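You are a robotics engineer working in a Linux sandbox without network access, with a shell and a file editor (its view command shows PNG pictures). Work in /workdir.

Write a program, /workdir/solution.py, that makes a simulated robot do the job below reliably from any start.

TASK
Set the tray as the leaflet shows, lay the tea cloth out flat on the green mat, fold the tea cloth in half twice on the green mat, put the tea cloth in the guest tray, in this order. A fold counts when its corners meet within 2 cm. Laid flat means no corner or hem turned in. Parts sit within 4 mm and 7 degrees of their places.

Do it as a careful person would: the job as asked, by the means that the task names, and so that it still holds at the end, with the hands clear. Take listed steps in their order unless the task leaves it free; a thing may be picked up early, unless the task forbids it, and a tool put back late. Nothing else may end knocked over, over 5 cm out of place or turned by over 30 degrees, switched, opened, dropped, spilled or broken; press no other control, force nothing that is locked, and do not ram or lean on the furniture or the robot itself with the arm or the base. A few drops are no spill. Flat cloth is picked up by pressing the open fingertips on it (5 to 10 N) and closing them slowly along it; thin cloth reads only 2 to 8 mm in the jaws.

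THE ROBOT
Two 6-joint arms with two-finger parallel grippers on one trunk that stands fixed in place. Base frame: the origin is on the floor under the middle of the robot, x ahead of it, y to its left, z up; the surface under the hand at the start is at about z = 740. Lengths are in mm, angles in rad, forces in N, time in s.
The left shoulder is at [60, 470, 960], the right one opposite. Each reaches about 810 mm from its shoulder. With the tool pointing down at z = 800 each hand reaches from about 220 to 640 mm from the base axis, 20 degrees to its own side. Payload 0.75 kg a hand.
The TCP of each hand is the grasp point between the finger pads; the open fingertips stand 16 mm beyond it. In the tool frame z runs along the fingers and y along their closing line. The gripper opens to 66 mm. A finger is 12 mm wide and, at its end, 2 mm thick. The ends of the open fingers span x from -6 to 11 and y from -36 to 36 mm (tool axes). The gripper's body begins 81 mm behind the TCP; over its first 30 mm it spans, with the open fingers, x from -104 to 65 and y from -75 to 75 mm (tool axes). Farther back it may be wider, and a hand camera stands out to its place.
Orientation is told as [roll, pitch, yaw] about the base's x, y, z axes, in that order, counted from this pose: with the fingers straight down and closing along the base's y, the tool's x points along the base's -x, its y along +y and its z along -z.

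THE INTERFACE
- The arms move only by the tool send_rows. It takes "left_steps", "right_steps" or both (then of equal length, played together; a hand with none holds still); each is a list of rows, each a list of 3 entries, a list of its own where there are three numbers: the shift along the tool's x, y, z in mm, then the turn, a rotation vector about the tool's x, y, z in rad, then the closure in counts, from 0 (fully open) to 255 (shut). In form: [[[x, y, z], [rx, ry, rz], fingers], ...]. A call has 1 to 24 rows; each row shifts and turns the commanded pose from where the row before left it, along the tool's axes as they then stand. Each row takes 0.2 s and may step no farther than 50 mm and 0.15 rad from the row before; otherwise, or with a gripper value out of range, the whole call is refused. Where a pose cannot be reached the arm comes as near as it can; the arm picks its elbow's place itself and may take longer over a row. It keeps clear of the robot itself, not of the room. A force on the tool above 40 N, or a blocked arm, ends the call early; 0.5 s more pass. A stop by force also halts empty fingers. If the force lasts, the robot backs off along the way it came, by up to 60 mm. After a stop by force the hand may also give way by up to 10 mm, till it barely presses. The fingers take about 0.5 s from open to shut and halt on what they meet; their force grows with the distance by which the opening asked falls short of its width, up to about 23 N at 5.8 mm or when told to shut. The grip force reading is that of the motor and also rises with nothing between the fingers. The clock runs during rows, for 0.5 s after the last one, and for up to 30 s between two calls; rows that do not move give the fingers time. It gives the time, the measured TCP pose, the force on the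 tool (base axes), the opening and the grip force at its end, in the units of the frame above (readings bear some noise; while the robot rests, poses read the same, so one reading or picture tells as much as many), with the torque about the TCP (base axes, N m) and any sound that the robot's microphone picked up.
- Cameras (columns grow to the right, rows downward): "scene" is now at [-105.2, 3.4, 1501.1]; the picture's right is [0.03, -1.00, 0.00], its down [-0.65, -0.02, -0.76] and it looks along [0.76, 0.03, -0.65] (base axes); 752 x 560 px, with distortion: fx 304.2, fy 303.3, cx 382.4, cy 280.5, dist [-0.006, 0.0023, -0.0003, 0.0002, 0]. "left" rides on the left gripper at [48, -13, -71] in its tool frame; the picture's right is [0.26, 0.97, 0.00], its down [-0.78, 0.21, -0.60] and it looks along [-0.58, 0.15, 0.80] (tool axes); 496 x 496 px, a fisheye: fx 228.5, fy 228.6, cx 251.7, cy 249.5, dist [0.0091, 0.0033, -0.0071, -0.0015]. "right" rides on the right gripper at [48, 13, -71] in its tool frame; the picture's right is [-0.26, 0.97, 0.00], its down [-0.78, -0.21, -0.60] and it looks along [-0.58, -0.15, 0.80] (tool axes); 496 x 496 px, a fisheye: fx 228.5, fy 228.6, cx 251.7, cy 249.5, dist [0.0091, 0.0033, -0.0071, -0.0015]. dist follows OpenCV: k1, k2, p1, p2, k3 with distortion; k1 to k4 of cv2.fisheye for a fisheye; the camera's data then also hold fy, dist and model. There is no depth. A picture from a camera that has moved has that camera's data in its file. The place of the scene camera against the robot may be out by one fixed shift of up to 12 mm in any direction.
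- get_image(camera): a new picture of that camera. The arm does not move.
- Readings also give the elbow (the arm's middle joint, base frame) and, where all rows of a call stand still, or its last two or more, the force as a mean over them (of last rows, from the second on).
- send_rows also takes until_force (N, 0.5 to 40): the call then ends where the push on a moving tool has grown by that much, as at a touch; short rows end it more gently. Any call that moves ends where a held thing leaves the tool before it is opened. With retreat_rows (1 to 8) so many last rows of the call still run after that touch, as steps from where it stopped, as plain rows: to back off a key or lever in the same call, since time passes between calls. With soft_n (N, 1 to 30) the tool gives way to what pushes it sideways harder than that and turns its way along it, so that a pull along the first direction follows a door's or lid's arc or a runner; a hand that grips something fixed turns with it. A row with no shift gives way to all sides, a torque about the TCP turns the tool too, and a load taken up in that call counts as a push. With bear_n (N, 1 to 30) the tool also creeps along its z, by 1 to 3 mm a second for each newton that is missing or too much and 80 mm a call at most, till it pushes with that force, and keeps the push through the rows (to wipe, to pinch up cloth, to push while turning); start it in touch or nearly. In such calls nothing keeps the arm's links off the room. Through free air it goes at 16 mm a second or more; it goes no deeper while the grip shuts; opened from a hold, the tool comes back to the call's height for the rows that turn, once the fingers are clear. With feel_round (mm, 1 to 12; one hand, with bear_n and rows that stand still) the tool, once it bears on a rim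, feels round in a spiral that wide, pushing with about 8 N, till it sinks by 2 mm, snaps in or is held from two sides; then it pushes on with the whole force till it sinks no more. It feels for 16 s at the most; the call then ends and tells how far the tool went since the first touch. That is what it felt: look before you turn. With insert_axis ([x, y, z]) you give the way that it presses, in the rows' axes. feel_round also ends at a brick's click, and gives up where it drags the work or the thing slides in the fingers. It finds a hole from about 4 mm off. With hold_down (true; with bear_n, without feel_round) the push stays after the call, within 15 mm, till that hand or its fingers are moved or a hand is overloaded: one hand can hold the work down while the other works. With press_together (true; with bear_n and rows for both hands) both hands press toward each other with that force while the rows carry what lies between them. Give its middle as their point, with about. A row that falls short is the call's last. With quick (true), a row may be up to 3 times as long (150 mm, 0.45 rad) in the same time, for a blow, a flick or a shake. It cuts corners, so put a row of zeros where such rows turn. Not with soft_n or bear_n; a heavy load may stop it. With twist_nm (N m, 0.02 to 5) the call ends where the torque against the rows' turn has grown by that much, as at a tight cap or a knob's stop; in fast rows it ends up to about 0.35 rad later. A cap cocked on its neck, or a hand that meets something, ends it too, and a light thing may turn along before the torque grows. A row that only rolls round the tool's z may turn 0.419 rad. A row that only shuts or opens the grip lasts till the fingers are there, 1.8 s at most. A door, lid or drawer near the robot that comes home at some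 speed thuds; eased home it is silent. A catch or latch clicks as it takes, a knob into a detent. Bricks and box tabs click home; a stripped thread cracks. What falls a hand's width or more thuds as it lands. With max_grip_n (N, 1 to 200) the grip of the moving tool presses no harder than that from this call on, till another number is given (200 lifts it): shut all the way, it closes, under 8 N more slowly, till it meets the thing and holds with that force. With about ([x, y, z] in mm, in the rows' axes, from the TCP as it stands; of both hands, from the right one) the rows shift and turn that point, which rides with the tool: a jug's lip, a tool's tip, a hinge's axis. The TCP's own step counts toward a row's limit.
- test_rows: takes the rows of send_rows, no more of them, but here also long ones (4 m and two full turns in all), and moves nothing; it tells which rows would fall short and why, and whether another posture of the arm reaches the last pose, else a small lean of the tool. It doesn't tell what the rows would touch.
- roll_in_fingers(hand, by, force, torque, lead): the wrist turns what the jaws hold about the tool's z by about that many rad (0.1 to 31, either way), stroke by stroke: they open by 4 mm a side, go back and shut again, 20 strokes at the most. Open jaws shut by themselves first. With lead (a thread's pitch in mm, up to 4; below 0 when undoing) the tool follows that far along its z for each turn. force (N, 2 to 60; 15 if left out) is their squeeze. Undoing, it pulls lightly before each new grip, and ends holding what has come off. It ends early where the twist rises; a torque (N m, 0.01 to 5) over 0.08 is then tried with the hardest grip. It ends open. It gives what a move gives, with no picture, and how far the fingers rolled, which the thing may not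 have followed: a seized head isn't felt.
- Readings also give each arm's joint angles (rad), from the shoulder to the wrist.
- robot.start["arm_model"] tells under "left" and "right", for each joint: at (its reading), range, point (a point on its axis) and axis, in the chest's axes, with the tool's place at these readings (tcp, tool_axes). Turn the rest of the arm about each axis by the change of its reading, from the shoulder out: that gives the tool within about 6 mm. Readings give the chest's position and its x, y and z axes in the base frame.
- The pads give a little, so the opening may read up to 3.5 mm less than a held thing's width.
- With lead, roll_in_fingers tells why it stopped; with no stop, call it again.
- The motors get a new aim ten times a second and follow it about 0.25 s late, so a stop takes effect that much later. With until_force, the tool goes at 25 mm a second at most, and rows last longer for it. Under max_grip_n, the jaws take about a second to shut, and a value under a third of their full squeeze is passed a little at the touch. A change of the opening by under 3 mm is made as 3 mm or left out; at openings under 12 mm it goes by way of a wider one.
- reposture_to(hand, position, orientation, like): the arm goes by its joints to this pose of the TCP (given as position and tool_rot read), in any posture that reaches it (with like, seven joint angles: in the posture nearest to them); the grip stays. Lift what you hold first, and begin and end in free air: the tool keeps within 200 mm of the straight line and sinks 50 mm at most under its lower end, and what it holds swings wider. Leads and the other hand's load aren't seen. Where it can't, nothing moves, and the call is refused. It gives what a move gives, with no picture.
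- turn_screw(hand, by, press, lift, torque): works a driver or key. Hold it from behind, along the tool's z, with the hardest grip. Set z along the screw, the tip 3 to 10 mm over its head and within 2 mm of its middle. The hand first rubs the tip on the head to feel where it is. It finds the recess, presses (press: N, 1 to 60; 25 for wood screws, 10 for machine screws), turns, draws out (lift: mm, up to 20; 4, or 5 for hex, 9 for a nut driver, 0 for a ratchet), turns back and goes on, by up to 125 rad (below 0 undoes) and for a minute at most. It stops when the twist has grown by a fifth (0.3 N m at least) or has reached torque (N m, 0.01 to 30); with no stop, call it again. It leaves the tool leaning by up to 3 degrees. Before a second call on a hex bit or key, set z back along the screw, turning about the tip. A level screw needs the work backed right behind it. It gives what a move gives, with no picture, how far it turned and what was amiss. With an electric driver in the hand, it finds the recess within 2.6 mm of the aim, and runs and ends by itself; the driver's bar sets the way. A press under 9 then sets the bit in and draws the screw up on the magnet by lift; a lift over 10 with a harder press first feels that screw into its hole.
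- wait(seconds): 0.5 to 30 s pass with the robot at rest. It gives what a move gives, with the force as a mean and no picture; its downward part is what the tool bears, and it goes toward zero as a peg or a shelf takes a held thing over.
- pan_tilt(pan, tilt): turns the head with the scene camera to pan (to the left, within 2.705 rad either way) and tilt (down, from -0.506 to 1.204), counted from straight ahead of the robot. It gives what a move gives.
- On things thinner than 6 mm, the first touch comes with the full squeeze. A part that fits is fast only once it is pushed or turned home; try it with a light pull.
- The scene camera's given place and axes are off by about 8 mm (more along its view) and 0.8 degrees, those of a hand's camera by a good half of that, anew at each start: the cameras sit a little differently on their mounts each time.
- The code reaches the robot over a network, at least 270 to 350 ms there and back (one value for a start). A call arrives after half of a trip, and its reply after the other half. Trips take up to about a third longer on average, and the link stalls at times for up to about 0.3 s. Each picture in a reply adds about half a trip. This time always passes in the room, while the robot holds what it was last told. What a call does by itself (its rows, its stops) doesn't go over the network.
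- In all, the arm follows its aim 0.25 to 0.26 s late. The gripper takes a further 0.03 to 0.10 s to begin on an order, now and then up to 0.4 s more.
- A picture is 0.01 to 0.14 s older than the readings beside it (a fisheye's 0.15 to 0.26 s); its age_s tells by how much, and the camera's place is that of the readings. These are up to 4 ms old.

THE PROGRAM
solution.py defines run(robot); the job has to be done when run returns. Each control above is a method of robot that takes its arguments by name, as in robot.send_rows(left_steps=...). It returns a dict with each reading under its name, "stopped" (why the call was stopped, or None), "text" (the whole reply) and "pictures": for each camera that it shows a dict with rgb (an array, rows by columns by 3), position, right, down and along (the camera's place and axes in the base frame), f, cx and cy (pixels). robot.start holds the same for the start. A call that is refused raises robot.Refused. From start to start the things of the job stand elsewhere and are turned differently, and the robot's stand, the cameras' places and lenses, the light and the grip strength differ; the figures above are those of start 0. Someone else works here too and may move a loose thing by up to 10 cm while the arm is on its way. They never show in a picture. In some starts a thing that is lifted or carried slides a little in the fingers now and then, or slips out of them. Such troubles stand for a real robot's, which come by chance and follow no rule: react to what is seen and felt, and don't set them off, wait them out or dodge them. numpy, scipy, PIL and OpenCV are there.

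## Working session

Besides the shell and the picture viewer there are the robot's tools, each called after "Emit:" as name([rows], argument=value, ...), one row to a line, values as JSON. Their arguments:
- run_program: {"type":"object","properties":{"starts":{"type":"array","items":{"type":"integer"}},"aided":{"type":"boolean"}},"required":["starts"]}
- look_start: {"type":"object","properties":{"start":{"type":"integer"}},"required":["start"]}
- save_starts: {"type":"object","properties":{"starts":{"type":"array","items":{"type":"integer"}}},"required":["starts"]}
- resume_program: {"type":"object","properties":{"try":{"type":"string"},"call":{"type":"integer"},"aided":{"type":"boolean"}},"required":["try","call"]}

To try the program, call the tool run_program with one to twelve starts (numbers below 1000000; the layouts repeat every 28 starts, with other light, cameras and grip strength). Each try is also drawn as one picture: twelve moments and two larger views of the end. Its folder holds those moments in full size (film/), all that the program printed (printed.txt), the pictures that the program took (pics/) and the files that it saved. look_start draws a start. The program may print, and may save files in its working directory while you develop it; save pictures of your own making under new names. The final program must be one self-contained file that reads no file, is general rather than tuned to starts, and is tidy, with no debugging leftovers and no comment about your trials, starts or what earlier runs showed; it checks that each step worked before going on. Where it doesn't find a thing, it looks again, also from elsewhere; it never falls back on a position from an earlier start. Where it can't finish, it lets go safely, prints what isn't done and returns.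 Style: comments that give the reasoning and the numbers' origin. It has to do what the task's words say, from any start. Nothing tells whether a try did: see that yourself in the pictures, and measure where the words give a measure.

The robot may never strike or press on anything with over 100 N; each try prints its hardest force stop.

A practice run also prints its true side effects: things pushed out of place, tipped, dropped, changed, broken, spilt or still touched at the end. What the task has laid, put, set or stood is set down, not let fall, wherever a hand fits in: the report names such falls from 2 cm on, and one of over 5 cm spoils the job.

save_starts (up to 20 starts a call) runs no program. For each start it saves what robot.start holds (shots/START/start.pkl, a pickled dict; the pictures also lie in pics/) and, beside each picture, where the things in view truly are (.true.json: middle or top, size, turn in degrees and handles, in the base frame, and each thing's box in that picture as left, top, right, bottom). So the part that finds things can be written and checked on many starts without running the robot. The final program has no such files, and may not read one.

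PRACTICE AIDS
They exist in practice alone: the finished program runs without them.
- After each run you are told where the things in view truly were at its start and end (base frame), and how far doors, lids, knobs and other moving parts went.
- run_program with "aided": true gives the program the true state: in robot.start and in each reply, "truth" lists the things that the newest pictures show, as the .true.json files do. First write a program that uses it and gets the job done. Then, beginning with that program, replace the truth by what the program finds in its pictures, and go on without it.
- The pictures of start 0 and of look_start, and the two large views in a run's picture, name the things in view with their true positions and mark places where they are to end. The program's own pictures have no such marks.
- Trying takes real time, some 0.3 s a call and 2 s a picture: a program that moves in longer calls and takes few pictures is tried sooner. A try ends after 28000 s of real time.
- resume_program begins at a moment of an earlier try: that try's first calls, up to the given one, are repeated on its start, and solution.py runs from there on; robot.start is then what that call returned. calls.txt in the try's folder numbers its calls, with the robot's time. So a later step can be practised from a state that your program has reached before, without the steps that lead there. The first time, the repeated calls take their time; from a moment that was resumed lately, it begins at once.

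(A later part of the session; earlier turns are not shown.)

```bash
cd /workdir && ./b.sh e62 'LIMIT=560;PICS=()'; tail -30 solution.py | head -5; cat src/80_cloth.py
```

```text
    P('measure',part.name,(rise,lean),'true',c,'tilt',tilt,'guess',spot-c,'seen',r and (r[0]-c,round(np.degrees(r[1]))),part.inliers)
    if FALLBACK and norm(c-spot)<20 and (r is None or (norm(r[0]-c)>(5 if rise>1 else 4) or lean>.1)): return c,np.radians(tilt)
    return r
FALLBACK=False
Part.measure=measure; ARMS=[]


# ------------------------------------------------------ handling the cloth

PINCH_FORCE = 7.0       # N on the open fingertips; the task says 5 to 10
CORNER_GRIP = 42.0      # openings to pinch from: narrow at a corner, to gather little,
WIDE_GRIP = 58.0        # and wide where it is crumpled, so that all layers buckle
CORNER_TILT = 0.3       # keeps the grippers' bodies apart at the two ends of a hem
# How a hanging strip comes down taut while its foot stays put, from a catenary that
# friction just holds: the hand's way ahead and its height, as shares of the length.
LAYING = np.array([[0, 1.05], [0.17, 0.93], [0.35, 0.82], [0.52, 0.69], [0.68, 0.54], [0.8, 0.41],
                   [0.88, 0.29], [0.94, 0.18], [0.98, 0.08], [1, 0]])


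def rising(start, end):
    """Stations from one to another, up first and across later."""
    shares = np.arange(1, 7)[:, None] / 6
    return start + shares ** np.array([1.5, 1.5, 0.8, 1.5, 1.5])[:len(start)] * (end - start)


def laying(start, end, length):
    """Stations that lay down what hangs by that length. What the way has beyond the length
    is used up early: brushing over the mat turns the hem backward, so that it can't tuck in."""
    way = norm((end - start)[:2])
    brushed = np.minimum(np.linspace(0, 2.2, len(LAYING)), 1) * max(way - length, 0)
    ahead = LAYING[:, 0] * length + brushed
    stations = start + (ahead / ahead[-1])[:, None] * (end - start)
    stations[:, 2] = end[2] + LAYING[:, 1] * length
    return stations


def upper(axes):
    """The way from a leaning hand's middle to its upper finger; nil if both are level."""
    return axes[:, 1] * np.clip(axes[2, 1] / 0.4, -1, 1)


class Pair:
    """Both hands as they hold one line of the cloth. A station is that line's middle (x, y, z),
    its bearing from the right hand to the left, and its length."""

    def __init__(self, arms, room, poses, upright=False):
        self.arms, self.room = arms, room
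        left, right = (poses[hand][0] for hand in HANDS)
        self.start = np.r_[(left + right) / 2, bearing(left - right), norm((left - right)[:2])]
        self.axes = {hand: tool_axes(yaw_of(axes), CORNER_TILT) if upright else axes
                     for hand, (_, axes) in poses.items()}

    def station(self, xy, z, turned=0.0):
        return np.r_[xy, z, self.start[3] + turned, self.start[4]]

    def paths(self, stations, leans=0.0):
        """The hands' poses at the stations, leaning back by so much; None if they can't reach or would meet."""
        paths = {hand: [] for hand in HANDS}
        for (x, y, z, angle, span), lean in zip(stations, np.broadcast_to(leans, len(stations))):
            swing = turn(-lean * at(heading(angle), 0.0)) @ about_z(angle - self.start[3])
            poses = [self.arms.swung(hand, at([x, y] + SIDE[hand] * span / 2 * heading(angle), z),
                                     swing @ self.axes[hand]) for hand in HANDS]
            if not all(poses) or hands_apart(poses) < 0 or min(self.room.clearance(pose, 0.0) for pose in poses) < 3:
                return None
            for hand, pose in zip(HANDS, poses):
                paths[hand].append(pose)
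        return paths

    def go(self, stations, speed, leans=0.0, **options):
        paths = self.paths(stations, leans)
        if paths is None:
            raise Trouble("the hands can't reach where the cloth has to go")
        self.arms.move(paths, speed, **options)


class ClothHands:
    """Looking at the cloth, pinching it, stroking it and letting it go."""

    def __init__(self, arms, room):
        self.arms, self.room = arms, room
        self.mat, self.tray = arms.calibration.value["mat"], arms.calibration.value["tray"]

    def survey(self):
        """The cloth's outline from the scene camera, with the hands out of the way."""
        self.arms.park()
        scene = self.arms.look("scene")
        self.room.find_leaflet(scene, self.mat)
        self.room.find_basket(scene, self.tray)
        shape = Shape.seen(scene, self.mat[:2], (560, 1300))
        if shape is None:
            raise Trouble("the tea cloth is not to be seen")
        return shape

    def free_width(self):
        """The stretch of y over which the mat is free of the basket."""
        ys = self.mat[1] + np.arange(-200.0, 201.0, 2.0)
        xs = self.mat[0] + np.arange(-170.0, 171.0, 20.0)
        free = self.room.beside("basket", np.stack(np.meshgrid(xs, ys), -1)).min(1) > 0
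        return ys[0], ys[np.argmin(np.r_[free, False]) - 1]

    def margin(self, points):
        """How far points lie inside the mat and off the basket."""
        return min((MAT_SIZE / 2 - abs(local(self.mat, points))).min(), self.room.beside("basket", points).min())

    def fits(self, hand, pose, opening):
        return pose is not None and self.arms.reaches(hand, pose) and self.room.clearance(pose, opening) > 2

    def come_over(self, poses, opening):
        """To low poses; from afar by way of a height that clears all on the table."""
        paths = {}
        for hand, (point, axes) in poses.items():
            above = None
            if norm((self.arms.pose(hand)[0] - point)[:2]) > 100:
                above = self.arms.swung(hand, at(point + [0, 50 * SIDE[hand], 0], max(point[2], 880.0)), axes)
            paths[hand] = [above or (point, axes), (point, axes)]
        self.arms.move(paths, opening=opening)

    def close_up(self, poses, height, size):
        """Hover over the poses and outline the cloth there with each hand's own camera."""
        self.come_over({hand: self.arms.swung(hand, point + height * UP, axes) or (point + 45 * UP, axes)
                        for hand, (point, axes) in poses.items()}, FULL_OPEN)
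        self.arms.grip(poses, [FULL_OPEN])
        return {hand: Shape.seen(self.arms.look(hand), point, size, point[2], size / 400, 1000)
                for hand, (point, _) in poses.items()}

    def touching(self, hand, xy, yaw, opening, liked=0.0):
        """Both fingertips on the cloth round xy, closing across yaw, and tilted as near to `liked` as
        reach and room allow. The tilt is about the closing line, so that both fingers press alike."""
        floor = TRAY_FLOOR if self.room.beside("tray", xy) < 0 else TABLE
        for tilt in sorted(np.arange(-0.32, 0.86, 0.04), key=lambda tilt: abs(tilt - liked)):
            axes = tool_axes(yaw, tilt)
            # Tilted, a fingertip stands on its corner, 5 mm from its middle.
            point = at(xy, floor) - axes @ np.array([5.0, 0, 0.9]) * np.clip(tilt / 0.15, -1, 1)
            if self.arms.reaches(hand, (point, axes)) and self.arms.joints(hand, (point + 45 * UP, axes)) is not None \
                    and self.room.clearance((point, axes), opening, ["tray"] * (floor > TABLE)) > 4:
                return point, axes
        return None

    def corner_pose(self, hand, shape, corner, yaw, opening=CORNER_GRIP):
        """The pinch nearest to a corner that has both fingertips well on the cloth, or None.
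        A pinch far from the tip would crumple it, so a narrow corner is first tried astride."""
        across = left_of(heading(yaw)) * (opening / 2 + 1)
        line = corner.tip + np.arange(-10, 11, 2)[:, None] * left_of(corner.inward)
        for inset in np.arange(22.0, 37.0 if opening == CORNER_GRIP else 80.0, 2.0):
            spots = line + inset * corner.inward
            margins = np.minimum(shape.depth(spots + across), shape.depth(spots - across))
            if margins.max() > 5.5:
                return self.touching(hand, spots[margins.argmax()], yaw, opening, CORNER_TILT)
        spots = line + 24 * corner.inward
        if opening == CORNER_GRIP and abs(heading(yaw) @ corner.inward) > 0.65:
            return self.touching(hand, spots[shape.depth(spots).argmax()], yaw, opening, CORNER_TILT)
        return None

    def corner_poses(self, hand, shape, corner):
        """The best few pinches. Closing across the corner leaves the least crease; other ways
        serve where reach or room forbid that."""
        poses = []
        for twist in (0.0, 0.4, -0.4, 0.8, -0.8, np.pi / 2):
            for flip in (0.0, np.pi):
                pose = len(poses) < 5 and self.corner_pose(hand, shape, corner, bearing(corner.inward) + twist + flip)
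                poses += [pose] if pose else []
        return poses

    def bear_down(self, poses, force):
        """From just above, press the fingertips on the cloth. Returns each aim's height over its pose."""
        self.arms.move({hand: (point - 2 * UP, axes) for hand, (point, axes) in poses.items()}, SLOW, free=False)
        return {hand: raised - 2 for hand, raised in self.arms.press(poses, force).items()}

    def pinch(self, poses, opening, lift=20.0, within=np.inf):
        """Press the open fingertips on the cloth, close slowly and lift a little. Returns the hands
        that got nothing. within is how far off the hands may come down along their closing lines."""
        arms, aimed = self.arms, poses
        self.come_over({hand: (point + 30 * UP, axes) for hand, (point, axes) in poses.items()}, opening)
        for last in (False, False, True):
            self.bear_down(aimed, PINCH_FORCE)
            off = {hand: (arms.pose(hand)[0] - point) @ axes[:, 1] for hand, (point, axes) in poses.items()}
            aimed = {hand: (point - off[hand] * axes[:, 1], axes) for hand, (point, axes) in aimed.items() if abs(off[hand]) > within}
            if last or not aimed:
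                break
            arms.move({hand: (arms.pose(hand)[0] + 4 * UP, axes) for hand, (_, axes) in aimed.items()}, SLOW)
            arms.move({hand: (point + 30 * UP, axes) for hand, (point, axes) in aimed.items()}, 14)
        # Under 12 mm the jaws go by way of a wider opening, so the last step is one jump.
        arms.glide(poses, np.linspace(opening, 14, 9)[1:])
        arms.grip(poses, [0, 0])
        arms.move({hand: (point + lift * UP, axes) for hand, (point, axes) in poses.items()}, SLOW)
        return [hand for hand in poses if not arms.holds(hand)]

    def pinch_corners(self, corners, poses):
        """Pinch {hand: corner} at about these poses, each placed anew by a close look.
        Returns how far from the tips the hands hold."""
        insets = {}
        for opening in (CORNER_GRIP, WIDE_GRIP):
            for hand, near in self.close_up(poses, 70.0, 180.0).items():
                # A corner that stands up shows elsewhere from here than from the scene camera.
                on_cloth = near is not None and near.depth(poses[hand][0][:2]) > 0
                found = near and (near.nearest(corners[hand].tip, 25 if on_cloth else 45) or corners[hand])
                pose = found and self.corner_pose(hand, near, found, yaw_of(poses[hand][1]), opening)
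                if not pose and not on_cloth:
                    raise Trouble("a corner of the tea cloth is not where it was")
                pose = pose or poses[hand]
                poses, insets[hand] = {**poses, hand: pose}, norm(pose[0][:2] - found.tip)
            poses = {hand: poses[hand] for hand in self.pinch(poses, opening)}
            if not poses:
                return insets
        raise Trouble("a corner of the tea cloth could not be pinched")

    def unpinch(self, hands, opening):
        """The pinch backwards: pressing while the fingers open irons its crease out."""
        poses = {}
        for hand in hands:
            point, axes = self.arms.pose(hand)
            poses[hand] = self.touching(hand, point[:2], yaw_of(axes), opening, CORNER_TILT)
        pressing = {hand: pose for hand, pose in poses.items() if pose}
        if pressing and hands_apart([pressing.get(hand) or self.arms.pose(hand) for hand in HANDS]) > 2:
            self.bear_down(pressing, PINCH_FORCE - 1)
        self.arms.glide(hands, np.r_[np.linspace(14, opening, 6), opening, opening])
        self.back_off(hands)

    def let_go(self, hands):
        self.arms.grip(hands, [32.0])
        self.back_off(hands)

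    def slip_off(self, hands):
        """Leaning hands let go: the lower finger stays while the jaws open, then slides out from under."""
        poses = {hand: self.arms.pose(hand) for hand in hands}
        poses = {hand: (point + 7 * upper(axes), axes) for hand, (point, axes) in poses.items()}
        self.arms.move(poses, 4, opening=14.0)
        self.arms.grip(hands, [14.0])
        # They right themselves as they back away, or the wrists would meet the trunk.
        paths = {hand: [self.arms.swung(hand, point + rise * UP - back * unit(at(axes[:, 2], 0.0)),
                                        turn(righted * unit(np.cross(UP, axes[:, 2]))) @ axes)
                        for back, rise, righted in ((20, 16, 0.12), (33, 48, 0.25), (36, 95, 0.3))]
                 for hand, (point, axes) in poses.items()}
        for legs, opening in ((slice(0, 1), 14.0), (slice(1, 3), (14.0, 60.0))):
            self.arms.move({hand: [pose for pose in path[legs] if pose] for hand, path in paths.items() if any(path[legs])},
                           SLOW, opening)

    def back_off(self, hands):
        try:
            self.arms.shift(hands, lambda axes: (12 * UP, 20 * UP - 50 * axes[:, 2]), 14)
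        except Crowded:
            self.arms.shift(hands, lambda axes: (25 * UP,), 14)

    def stroking(self, hand, points):
        """The ways to hold a hand with shut fingers on its way through these points, the plainest first."""
        outward = bearing(np.mean(points, 0) - SHOULDER[hand][:2])
        farthest = max(points, key=lambda xy: norm(xy - SHOULDER[hand][:2]))
        for twist, tilt in ((0.0, 0.0), (0.0, 0.5), (0.6, 0.3), (-0.6, 0.3), (1.2, 0.2), (-1.2, 0.2)):
            pose = self.touching(hand, farthest, outward + twist, 0.0, tilt)
            tilt = pose and np.arcsin(pose[1][:2, 2] @ heading(outward + twist))
            path = pose and [self.touching(hand, xy, outward + twist, 0.0, tilt) for xy in points]
            if path and all(path):
                yield path

    def stroke(self, lines):
        """Press shut fingertips on the cloth and slide them through lines[hand]: the cloth clings
        to them more than to the mat. Returns whether there was room for that."""
        choices = product(*(self.stroking(hand, points) for hand, points in lines.items()))
        paths = next((dict(zip(lines, paths)) for paths in choices
                      if len(paths) == 1 or min(map(hands_apart, zip(*paths))) > 8), None)
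        if paths is None:
            return False
        starts = {hand: path[0] for hand, path in paths.items()}
        self.come_over({hand: (point + 35 * UP, axes) for hand, (point, axes) in starts.items()}, 0.0)
        heights = self.bear_down(starts, PINCH_FORCE)
        self.arms.move({hand: [(point + (heights[hand] - 1) * UP, axes) for point, axes in path]
                        for hand, path in paths.items()}, SLOW, free=False)
        self.back_off(paths)
        return True
```

```bash
cd /workdir && cat src/82_spreading.py src/70_seeing_cloth.py; cat exp/common2.py
```

```text
class Spreading(ClothHands):
    """Gets the cloth out of its basket and flat on the mat. Each round looks at how it lies
    and does the one thing that helps most."""
    nudged = False

    def spread(self, held=()):
        """Returns the flat cloth's outline. held are spots at which it was last held."""
        tried, strokes, lack = [], 0, np.inf
        for _ in range(36):
            shape = self.survey()
            corners = shape.square()
            on_basket = (self.room.beside("basket", shape.outline) < 8).mean()
            try:
                if on_basket < 0.3 and self.make_room(shape):
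                    continue
                if corners:
                    before, lack = lack, self.lack_of(shape, corners)
                    # Strokes take out ripples. If they no longer help, only ripples may be left.
                    strokes += 1 if lack < 0.8 * before else 2
                    if lack > 1 and strokes < 10 and self.smooth(shape, corners):
                        continue
                    if lack < 1.6:
                        return shape
                strokes, lack = 0, np.inf
                pair = None if on_basket > 0.3 else self.best_pair(shape, tried, held, hems_only=on_basket > 0.03)
                if pair:
                    held = self.hang_and_lay(*pair)
                elif on_basket > 0.85:
                    self.out_of_basket(shape, tried)
                else:
                    self.draw_out(shape, tried, on_basket > 0.03)
            except Trouble as trouble:
                self.recover(trouble)
        raise Trouble("the tea cloth would not lie flat")

    def recover(self, trouble):
        """After a slip or a stop: set down what is still held, and free the hands."""
        print("trying again:", trouble)
        poses = {hand: self.arms.pose(hand) for hand in HANDS if self.arms.holds(hand)}
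        if len(poses) == 2 or any(point[2] > TABLE + 60 for point, _ in poses.values()):
            with suppress(Trouble):
                self.set_down(poses)
        with suppress(Trouble):
            self.let_go(HANDS)

    def set_down(self, poses):
        """Lower what the hands hold as far as there is room, drawing it toward the mat's middle."""
        middle = np.mean([point for point, _ in poses.values()], 0)
        aside = np.array([self.mat[0] - 60, np.mean(self.free_width())]) - middle[:2]
        for height in np.arange(TABLE + 14, middle[2], 15.0):
            for share in (1.0, 0.5, 0.0):
                low = {hand: self.arms.swung(hand, at(point[:2] + share * aside, height),
                                             tool_axes(yaw_of(axes), CORNER_TILT), most=0.8)
                       for hand, (point, axes) in poses.items()}
                if all(self.fits(hand, pose, 32.0) for hand, pose in low.items()):
                    with suppress(Crowded):
                        return self.arms.move(low, 14)

    @staticmethod
    def repeats(tried, points):
        """How often these spots have been tried already."""
        return sum(np.shape(old) == np.shape(points) and norm(old - points).max() < 20 for old in tried)

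    # ---- onto the mat

    def out_of_basket(self, shape, tried):
        """Draw the cloth onto the mat by the smoother of its two corners on that side."""
        hand = "left"
        over = self.arms.reaching(hand, at(shape.place[:2], BASKET_FLOOR + 5))
        shape = over and self.close_up({hand: over}, 190.0, 340.0)[hand]
        if shape is None:
            raise Trouble("the tea cloth was not found in its basket")
        options = []
        box = rectangle(shape.place, shape.size)
        for corner, before, after in zip(box, np.roll(box, 1, 0), np.roll(box, -1, 0)):
            inward = unit(unit(before - corner) + unit(after - corner))
            spot = corner + 57 * inward
            # Blue hardly tells the stripes from the ground, so its changes are the shadows of folds.
            patch = corner + 45 * inward + np.mgrid[-12:13:2, -12:13:2].reshape(2, -1).T
            rough = np.log(shape.view.colours(at(patch, shape.z))[:, 2] + 5).std()
            # Facing outward, the hand can tilt toward the mat later.
            pose = at(spot, BASKET_FLOOR), tool_axes(bearing(-inward))
            if self.arms.reaches(hand, pose):
                options.append((rough + (inward[1] < 0) + 2 * self.repeats(tried, spot), pose, inward))
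        if not options:
            raise Trouble("the basket is out of reach")
        _, pose, inward = min(options, key=lambda option: option[0])
        tried.append(pose[0][:2])
        if self.pinch({hand: pose}, WIDE_GRIP - 4, lift=45.0):
            raise Trouble("the tea cloth could not be pinched in its basket")
        self.drag(hand, self.mat[:2] + [-20, -20], inward)

    def make_room(self, shape):
        """An empty basket that stands on the mat, and leaves the hands no room beside the cloth,
        is nudged aside from within: once, and by 35 mm only. Returns whether it was."""
        if self.nudged or np.ptp(self.free_width()) > CLOTH + 65:
            return False
        place = self.room.things["basket"][0]
        way = left_of(heading(wrap(place[2], np.pi / 2)))
        line = place[:2] + np.arange(150.0)[:, None] * way
        # Wall and finger together take up 15 mm.
        touch = line[np.argmax(self.room.beside("basket", line) > 0)] - 15 * way
        start, end = (self.arms.reaching("left", at(touch + ahead * way, TABLE + 16), 0.0) for ahead in (-25, 35))
        if not start or not end or shape.depth(start[0][:2]) > -15:
            return False
        self.nudged = True
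        self.come_over({"left": (start[0] + 50 * UP, start[1])}, 0.0)
        self.arms.move({"left": [start, end, (end[0] - at(12 * way, 0.0), end[1])]}, 6)
        self.back_off(["left"])
        return True

    def drag(self, hand, goal, inward):
        """Draw a held corner to goal, or as far as the hand reaches, with the cloth trailing."""
        point, axes = self.arms.pose(hand)
        way = goal - point[:2]
        axes = tool_axes(yaw_of(axes) + np.clip(wrap(bearing(-way) - bearing(inward)), -1.2, 1.2))
        for share in np.arange(1, 0.1, -0.05):
            end = point[:2] + share * way
            path = [self.arms.swung(hand, at(xy, z), axes)
                    for xy, z in ((end - 0.3 * share * way, max(point[2], TABLE + 15)), (end, TABLE + 12))]
            if all(path) and self.touching(hand, end, yaw_of(axes), 50.0):
                self.arms.move({hand: path}, 12)
                return self.unpinch([hand], 50.0)
        raise Trouble("there is no room to draw the tea cloth out")

    def draw_out(self, shape, tried, from_basket):
        """Draw the cloth by one corner: away from the basket, or else toward the mat's far or near side."""
        options = []
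        for corner in shape.corners:
            if from_basket:
                goal = self.mat[:2] + [40, -165]
            else:
                goal = np.array([self.mat[0] + 150 * np.sign(self.mat[0] - shape.place[0]), np.mean(self.free_width())])
            for hand in HANDS:
                for pose in self.corner_poses(hand, shape, corner)[:1]:
                    behind = (shape.place[:2] - corner.tip) @ unit(goal - shape.place[:2])
                    cost = behind + 40 * corner.angle + 0.3 * norm(goal - SHOULDER[hand][:2])
                    options.append((cost + 100 * self.repeats(tried, corner.tip), hand, corner, pose, goal))
        if not options:
            raise Trouble("no corner of the tea cloth is within reach")
        _, hand, corner, pose, goal = min(options, key=lambda option: option[0])
        tried.append(corner.tip)
        self.pinch_corners({hand: corner}, {hand: pose})
        self.drag(hand, goal, corner.inward)

    # ---- opening it by its own weight

    def best_pair(self, shape, tried, held, hems_only):
        """The two corners most likely to be the ends of one hem, by hand; the pinches there;
        whether the cloth then trails away from the robot; and whether a hem was seen."""
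        options = []
        for first in shape.corners:
            for second in shape.corners:
                line = first.tip - second.tip
                # Going counter-clockwise from first to second, the bulk of the cloth lies to the left.
                if norm(line) < 140 or (shape.outline.mean(0) - first.tip) @ left_of(line) > 0:
                    continue
                hem = shape.hem(first, second)
                # The weights are log odds, fitted to pictures of crumpled cloth with known corners.
                merit = sum(0.8 * abs(c.striped) + 1.6 * (c.angle < 1.75) - 0.7 * (c.angle > 2) for c in (first, second))
                merit += 0.7 * hem - max(norm(line) - CLOTH, 0) / 20
                # On a cloth that lies nearly open, a short side ends in a tuck: that has to hang free.
                merit -= max(CLOTH - 10 - norm(line), 0) / (12 if shape.area > 0.72 * CLOTH ** 2 else 100)
                merit -= max(Shape.STEP * len(shape.edge(first, second)) - CLOTH - 20, 0) / 17
                # Weight opens only the folds that run across the hang, so the next hem is another.
                merit -= 2.5 * all(any(norm(c.tip - spot) < 75 for spot in held) for c in (first, second))
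                merit -= 1.5 * self.repeats(tried, np.array([first.tip, second.tip]))
                for away in (True, False):
                    across = unit(line)[1] * (1 if away else -1)
                    if across > -0.3 and (hem or not hems_only):
                        options.append((merit + 0.5 * away + 0.2 * across, first, second, away, hem))
        for _, first, second, away, hem in sorted(options, key=lambda option: -option[0])[:12]:
            corners = dict(zip(HANDS, (first, second) if away else (second, first)))
            lefts, rights = (self.corner_poses(hand, shape, corners[hand]) for hand in HANDS)
            for i, j in sorted(np.ndindex(len(lefts), len(rights)), key=sum):
                poses = {"left": lefts[i], "right": rights[j]}
                if hands_apart([lefts[i], rights[j]]) > 15 \
                        and self.hanging_route(Pair(self.arms, self.room, poses, upright=True), away, hem):
                    tried.append(np.array([first.tip, second.tip]))
                    return corners, poses, away, hem
        return None

    def hanging_route(self, pair, away, hem, squared=1.0):
        """The stations up into the air and those down onto the mat, or None if out of reach.
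        squared is the share of the turn that would bring the hem in line with the mat. The cloth
        is laid the way round that it was picked up; otherwise the held hem tucks in."""
        low, high = self.free_width()
        y = np.clip(0.0, *sorted([min(low + 185, (low + high) / 2), max(high - 185, (low + high) / 2)]))
        turned = squared * wrap(np.pi / 2 - pair.start[3])
        # The pinches sit 27 mm from the hem and gather 40 mm more; an unknown hold may hang longer.
        length = CLOTH - 67 if hem else CLOTH - 30
        middle, way = np.array([self.mat[0], y]), heading(pair.start[3] + turned - np.pi / 2) * (1 if away else -1)
        end = pair.station(middle - 130 * way, TABLE + 12, turned)
        for ahead in np.arange(190.0, 90.0, -15.0):
            start = pair.station(middle + ahead * way, TABLE + length + 60, turned)
            up = rising(pair.start, np.r_[(start[:2] + end[:2]) / 2, start[2:]])
            down = np.r_[[start], laying(start, end, length)]
            clear = self.room.beside("leaflet", start[:2] + np.array([[0, -150], [0, 150]])).min() > 15
            if clear and pair.paths(np.r_[up, down]):
                return up, down
        return None

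    def hang_and_lay(self, corners, poses, away, hem):
        """Lift the cloth by two corners, so that it falls open, and lay it down again. Returns where they lie."""
        insets = self.pinch_corners(corners, poses)
        pair = Pair(self.arms, self.room, {hand: self.arms.pose(hand) for hand in HANDS}, upright=True)
        route = next(filter(None, (self.hanging_route(pair, away, hem, squared) for squared in (1.0, 0.8, 0.6))), None)
        if route is None:
            raise Trouble("the tea cloth can't be lifted from where it is held")
        up, down = route
        pair.go(up, STEADY)
        # Each pinch has gathered the hem as far as its inner fingertip.
        taut = CLOTH - (sum(insets.values()) + CORNER_GRIP) / np.sqrt(2) if hem else 340.0
        for span in np.arange(taut, pair.start[4] + 5, -15.0):
            if pair.paths([np.r_[station[:4], span] for station in np.r_[up[-1:], down]]):
                pair.go([np.r_[up[-1, :4], span]], 5, until_force=7.0)
                down[:, 4] = np.clip(norm(self.arms.pose("left")[0] - self.arms.pose("right")[0]), pair.start[4], span)
                break
        pair.go(down[:2], 14)
        self.arms.grip(HANDS, [0] * 4)      # the swinging dies away
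        pair.go(down[2:], 12)
        spots = [self.arms.pose(hand)[0][:2] for hand in HANDS]
        self.unpinch(HANDS, 50.0)
        return spots

    # ---- smoothing

    def goal_of(self, tips):
        """The place nearest to the present one at which the whole square is on the mat."""
        place = square_place(tips)
        low, high = self.free_width()
        most = np.clip((high - low - CLOTH - 16) / CLOTH, 0.0, 0.12)
        yaw = self.mat[2] + np.clip(place[2] - self.mat[2], -most, most)
        half = CLOTH / 2 * (1 + abs(yaw - self.mat[2])) + 14
        room = max(MAT_SIZE[0] / 2 - half, 0), max((high - low) / 2 - half, 0)
        middle = np.array([self.mat[0], (low + high) / 2])
        return np.r_[middle + np.clip(place[:2] - middle, np.negative(room), room), yaw]

    def lack_of(self, shape, corners):
        """Below 1 if the cloth lies flat on the mat. Flat, the outline measures 97 % of the
        square, and its tips come within 8 mm of the square's; a turned-in hem takes 7 % or more."""
        tips = np.array([corner.tip for corner in corners])
        askew = norm(tips - rectangle(square_place(tips), (CLOTH, CLOTH))).max()
        astray = norm(rectangle(square_place(tips), (CLOTH, CLOTH)) - rectangle(self.goal_of(tips), (CLOTH, CLOTH))).max()
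        blunt = max(corner.blunt for corner in corners)
        return max(askew / 8, astray / 11, (0.975 - shape.area / CLOTH ** 2) / 0.025, (blunt - 4) / 5)

    def smooth(self, shape, corners):
        """Stroke two spots on the outline outward to where they belong. Returns whether that could be done."""
        tips = np.array([corner.tip for corner in corners])
        goal = self.goal_of(tips)
        shift = goal[:2] - tips.mean(0)
        outward = unit(rectangle(goal, (1, 1)) - goal[:2])
        ways = rectangle(goal, (CLOTH, CLOTH)) - tips
        # Cloth can be pulled but not pushed, and the soft joints give 4 mm.
        ways += outward * (4 + np.maximum(-(ways * outward).sum(1, keepdims=True), 0))
        starts = np.array([shape.inside(tip, -way, 20.0) for tip, way in zip(tips, outward)])
        options = []
        for left, right in ((3, 1), (2, 0), (3, 0), (2, 1)):
            diagonal = abs(left - right) == 2
            merit = norm(ways[[left, right]]).sum() * (1 if diagonal else 0.7)
            options.append((merit, {"left": (starts[left], ways[left]), "right": (starts[right], ways[right])}))
        for across in heading(square_place(tips)[2] + np.array([0, np.pi / 2])):
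            # A ripple that runs out at two sides draws them in; it is pulled out where that shows most.
            ends = min(shape.chords(across), key=lambda ends: norm(ends[1] - ends[0]))
            lack = CLOTH - 3 - norm(ends[1] - ends[0])
            pulls = [(end - 20 * s * across, s * (lack / 2 + 4) * across) for end, s in zip(ends, (-1, 1))]
            options += [(lack + 4, dict(zip(HANDS, order))) for order in (pulls[::-1], pulls)]
        if norm(shift) > 20:
            # It has to move as a whole: by the middle of the hem that goes ahead.
            middles = (tips + np.roll(tips, -1, 0)) / 2
            middle = middles[np.argmax(middles @ shift)]
            start = shape.inside(middle, unit(tips.mean(0) - middle), 20.0)
            options += [(3 * norm(shift) + SIDE[hand] * start[1] / 100, {hand: (start, 1.1 * shift)}) for hand in HANDS]
        return any(self.stroke({hand: [start, start + way] for hand, (start, way) in strokes.items()})
                   for _, strokes in sorted(options, key=lambda option: -option[0]))


# -------------------------------------------------------- seeing the cloth

CLOTH = 300.0                       # the side of the square tea cloth
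STRIPES = np.array([1, 3, 5]) / 6   # where its white stripes meet two of its hems


def cloth_mask(plan):
    """The blue parts and the stripes and sheen between them."""
    blue = opened(is_blue(plan.image), 3)
    beside = cv2.distanceTransform(np.uint8(~blue), cv2.DIST_L2, 3) < 7 / plan.scale
    return opened(closed(closed(blue, int(11 / plan.scale) | 1) | (beside & is_pale(plan.image, -0.17)), int(9 / plan.scale) | 1), 3)


class Corner:
    """A tip of an outline: where it is, its angle, and which way the cloth lies from it."""

    def __init__(self, outline, index):
        self.index, self.point = index, outline[index]
        arms = [outline[(index + s * np.arange(4, 17)) % len(outline)] for s in (-1, 1)]
        self.back, self.ahead = (unit(arm[-5:].mean(0) - arm[:5].mean(0)) for arm in arms)
        self.angle = (bearing(self.back) - bearing(self.ahead)) % (2 * np.pi)
        self.inward = heading(bearing(self.ahead) + self.angle / 2)
        # Blur rounds a tip off, and a turned-in tip is missing altogether: the gap between
        # the outline and the point where its two edges would meet tells which.
        a, b = (arm.mean(0) for arm in arms)
        along = np.linalg.lstsq(np.stack([self.back, -self.ahead], 1), b - a, rcond=None)[0][0]
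        self.tip = a + along * self.back
        self.blunt = norm(outline - self.tip).min()
        if self.blunt > 6:
            self.tip = self.point


class Shape:
    """The cloth's outline on a level plane, counter-clockwise in steps of 2 mm."""
    STEP = 2.0

    def __init__(self, view, outline, z):
        self.view, self.z = view, z
        if cv2.contourArea(np.float32(outline), oriented=True) < 0:
            outline = outline[::-1]
        outline = sum(np.roll(outline, k, 0) for k in range(-2, 3)) / 5
        ring = np.concatenate([outline, outline[:1]])
        run = np.r_[0, np.cumsum(norm(np.diff(ring, axis=0)))]
        self.outline = np.stack([np.interp(np.arange(0, run[-1], self.STEP), run, c) for c in ring.T], 1)
        self.area = area(self.outline)
        self.place, self.size = box_of(self.outline)
        back, ahead = (np.roll(self.outline, k, 0) - self.outline for k in (11, -11))
        angle = (bearing(back) - bearing(ahead)) % (2 * np.pi)
        sharpest = angle <= np.min([np.roll(angle, k) for k in range(-10, 11)], 0)
        self.corners = [Corner(self.outline, i) for i in np.flatnonzero(sharpest & (angle < 2.45))]
        for corner in self.corners:
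            self._judge(corner)

    @classmethod
    def seen(cls, view, centre, size, z=TABLE + 2, scale=1.0, least_area=6000):
        plan = Plan(view, centre, size, z, scale)
        found = plan.blobs(cloth_mask(plan), least_area)
        return cls(view, found[0], z) if found else None

    def depth(self, points):
        """How far inside the outline points lie; negative outside."""
        ring = np.float32(self.outline)
        points = np.asarray(points, float)
        found = [cv2.pointPolygonTest(ring, tuple(p), True) for p in points.reshape(-1, 2)]
        return np.reshape(found, points.shape[:-1])

    def edge(self, first, second):
        """The outline from one corner on to another."""
        count = (second.index - first.index) % len(self.outline)
        return np.roll(self.outline, -first.index, 0)[:count + 1]

    def _stripes(self, corner, way):
        """How far from a corner white stripes meet the outline, going on (1) or back (-1)."""
        steps = np.arange(9, 50)
        rim = self.outline[(corner.index + way * steps) % len(self.outline)]
        along = unit(np.roll(self.outline, -4, 0) - np.roll(self.outline, 4, 0))
        inward = left_of(along[(corner.index + way * steps) % len(self.outline)])
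        red = np.mean([self.view.colours(at(rim + depth * inward, self.z))[:, 0] for depth in (10, 13, 16)], 0)
        # A stripe gives back about three times the red of the blue ground; sheen up to 1.5 times.
        peaks = (red > 1.6 * np.percentile(red, 40)) & (red >= np.roll(red, 1)) & (red >= np.roll(red, -1))
        return norm(rim[peaks] - corner.tip)

    def _judge(self, corner):
        """At a real corner a stripe meets one of the two hems a sixth of the side away, and none
        meets the other. striped says which (1 ahead, -1 back); it is 0 at the end of a fold."""
        corner.striped = 0
        if 0.9 < corner.angle < 2.0:
            ahead, back = self._stripes(corner, 1), self._stripes(corner, -1)
            for way, these, others in ((1, ahead, back), (-1, back, ahead)):
                if len(these) and (abs(these - STRIPES[0] * CLOTH) < 13).all() and not (others < 75).any():
                    corner.striped = way

    def hem(self, first, second):
        """Whether the outline from one corner to the next could be one whole hem."""
        length = self.STEP * (len(self.edge(first, second)) - 1)
        return 0.8 * CLOTH < length < 1.1 * CLOTH and norm(first.tip - second.tip) > 0.85 * length

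    def nearest(self, point, within=np.inf):
        """The corner nearest to a point; None if there is none so near."""
        near = [corner for corner in self.corners if norm(corner.tip - point) < within]
        return min(near, key=lambda corner: norm(corner.tip - point), default=None)

    def outmost(self, way, point, within):
        """The outline's farthest point along `way` among those near point."""
        near = self.outline[norm(self.outline - point) < within]
        if not len(near):
            raise Trouble("the tea cloth is not where it should be")
        return near[np.argmax(near @ way)]

    def inside(self, point, way, depth):
        """The spot on the line through point along `way` where it has entered the cloth by depth."""
        line = point + np.arange(-40.0, 60.0)[:, None] * way
        return line[np.argmax(self.depth(line) > 0)] + depth * way

    def chords(self, across):
        """Cuts through the outline along `across`, clear of its two sides: their ends, (n, 2, 2)."""
        s, t = self.outline @ across, self.outline @ left_of(across)
        stations = np.linspace(t.min() + 30, t.max() - 30, 12)
        ends = np.array([[s[near].min(), s[near].max()] for near in abs(t - stations[:, None]) < self.STEP])
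        return ends[..., None] * across + stations[:, None, None] * left_of(across)

    def square(self):
        """The four corners, counter-clockwise from the near right, if the cloth lies open with
        no more than ripples in it; else None."""
        corners = [self.nearest(point, 60) for point in rectangle(self.place, self.size)]
        if all(corners) and self.area > 0.75 * CLOTH ** 2 and all(
                first.angle < 2.0 and self.hem(first, second) for first, second in zip(corners, corners[1:] + corners)):
            return corners
        return None


def square_place(tips):
    """The place (x, y, yaw) of the square that fits four tips best."""
    centre, model = tips.mean(0), rectangle(np.zeros(3), (1, 1))
    return np.r_[centre, np.arctan2((left_of(model) * (tips - centre)).sum(), (model * (tips - centre)).sum())]
def tc(A,tag,pics=()):
    A.look('scene'); LOG[-1][1]['survey']=tag; t=truth('tea cloth'); C=tomine(A,t['own_corners'])
    P(tag,[A.pose(h)[0].round().astype(int).tolist() for h in HANDS],[A.opening[h] for h in HANDS],C.round().astype(int).tolist(),gaps()[:4],t['top_z'])
    for h in pics: A.look(h)
    return C
def scoop_axes(yaw,tilt):
    "fingers swung toward yaw, closing in that plane; camera on the right of yaw... "
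    return tool_axes(yaw-np.pi/2,tilt,yaw)
def scoop_pose(xy,z,yaw,tilt,w):
    R=scoop_axes(yaw,tilt); up=R[:,1]*np.sign(R[2,1]); return at(xy,z)+up*w/2,R
def tp(A,name):
    t=truth(name); c=tomine(A,t['centre']); c[2]=t['foot_top_z'][0]; return c,t['tilt'],t['foot_top_z'][1]
def ptraced(name):
    def f(self,*a,**k):
        P('>',name,'t',int(self.arms.reply['time']),*[x.name if isinstance(x,Part) else x for x in a if isinstance(x,(str,Part,Trouble))])
        if self.arms.reply['time']>globals().get('LIMIT',1e9): raise TimeoutError
        return getattr(Setting,name)(self,*a,**k)
    return f
_measure=Part.measure
def measure(part,view,spot,rise=1.0,lean=0.02):
    r=_measure(part,view,spot,rise,lean); LOG[-1][1]['survey']=part.name; LOG[-1][1]['guess']=spot; LOG[-1][1]['mode']=(rise,lean); c,tilt,top=tp(ARMS[0],part.name); c[2]=(c[2]+top-part.height)/2
    P('measure',part.name,(rise,lean),'true',c,'tilt',tilt,'guess',spot-c,'seen',r and (r[0]-c,round(np.degrees(r[1]))),part.inliers)
    if FALLBACK and norm(c-spot)<20 and (r is None or (norm(r[0]-c)>(5 if rise>1 else 4) or lean>.1)): return c,np.radians(tilt)
    return r
FALLBACK=False
Part.measure=measure; ARMS=[]
class DevS(Setting):
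    def survey(J,part):
        Setting.survey(J,part); P('survey',{p.name:((s-tp(J.arms,p.name)[0]).round().tolist(),tp(J.arms,p.name)[1]) for p,s in J.spots.items()}); snap(J.arms,things=J.room.things,spots={p.name:s for p,s in J.spots.items()},done=[p.name for p in J.done])
    def check_grip(J,hand,part):
        A=J.arms; A.look(hand); p,R=A.pose(hand); c,tilt,top=tp(A,part.name); P('grip',hand,A.opening[hand],'tilt %.2f'%np.arccos(-R[2,2]),'in hand',(c-p)@R,'part',c,tilt); Setting.check_grip(J,hand,part)
    def release(J,hand,part,spot):
        A=J.arms; A.look(hand); c,tilt,top=tp(A,part.name); P('release',hand,'F',A.force[hand],'off',c-spot,tilt,top); Setting.release(J,hand,part,spot)
for n in ('recover','relay','seat','take','carry'): setattr(DevS,n,ptraced(n))
def setting(A,extra={}):
    ARMS[:]=[A]; room=Room(); room.put('tray',A.calibration.value['tray'],TRAY_SIZE,TRAY_TOP); room.things.update(extra.get('things',{})); J=DevS(A,room); byname={p.name:p for p in PARTS}
    J.spots={byname[n]:s for n,s in extra.get('spots',{}).items()}; J.done=[byname[n] for n in extra.get('done',[])]; return J
def layout(robot):
    c=[t for t in robot.start['truth'] if t['name']=='bamboo basket']
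    return min(BASKETS,key=lambda k:norm(np.array(BASKETS[k])-c[0]['centre'][:2])) if c else 7
BASKETS={0:(418,321),1:(386,236),2:(368,294),3:(369,230),4:(385,255),5:(374,207),6:(383,272),8:(382,160),9:(378,328),10:(401,279),11:(394,220),12:(373,202),13:(379,234),14:(394,307),15:(348,253),16:(390,286),17:(387,272),18:(399,380),19:(368,185),20:(394,311),21:(380,235),22:(363,362),23:(356,79),24:(383,172),25:(348,158),26:(367,235),27:(422,222)}
```

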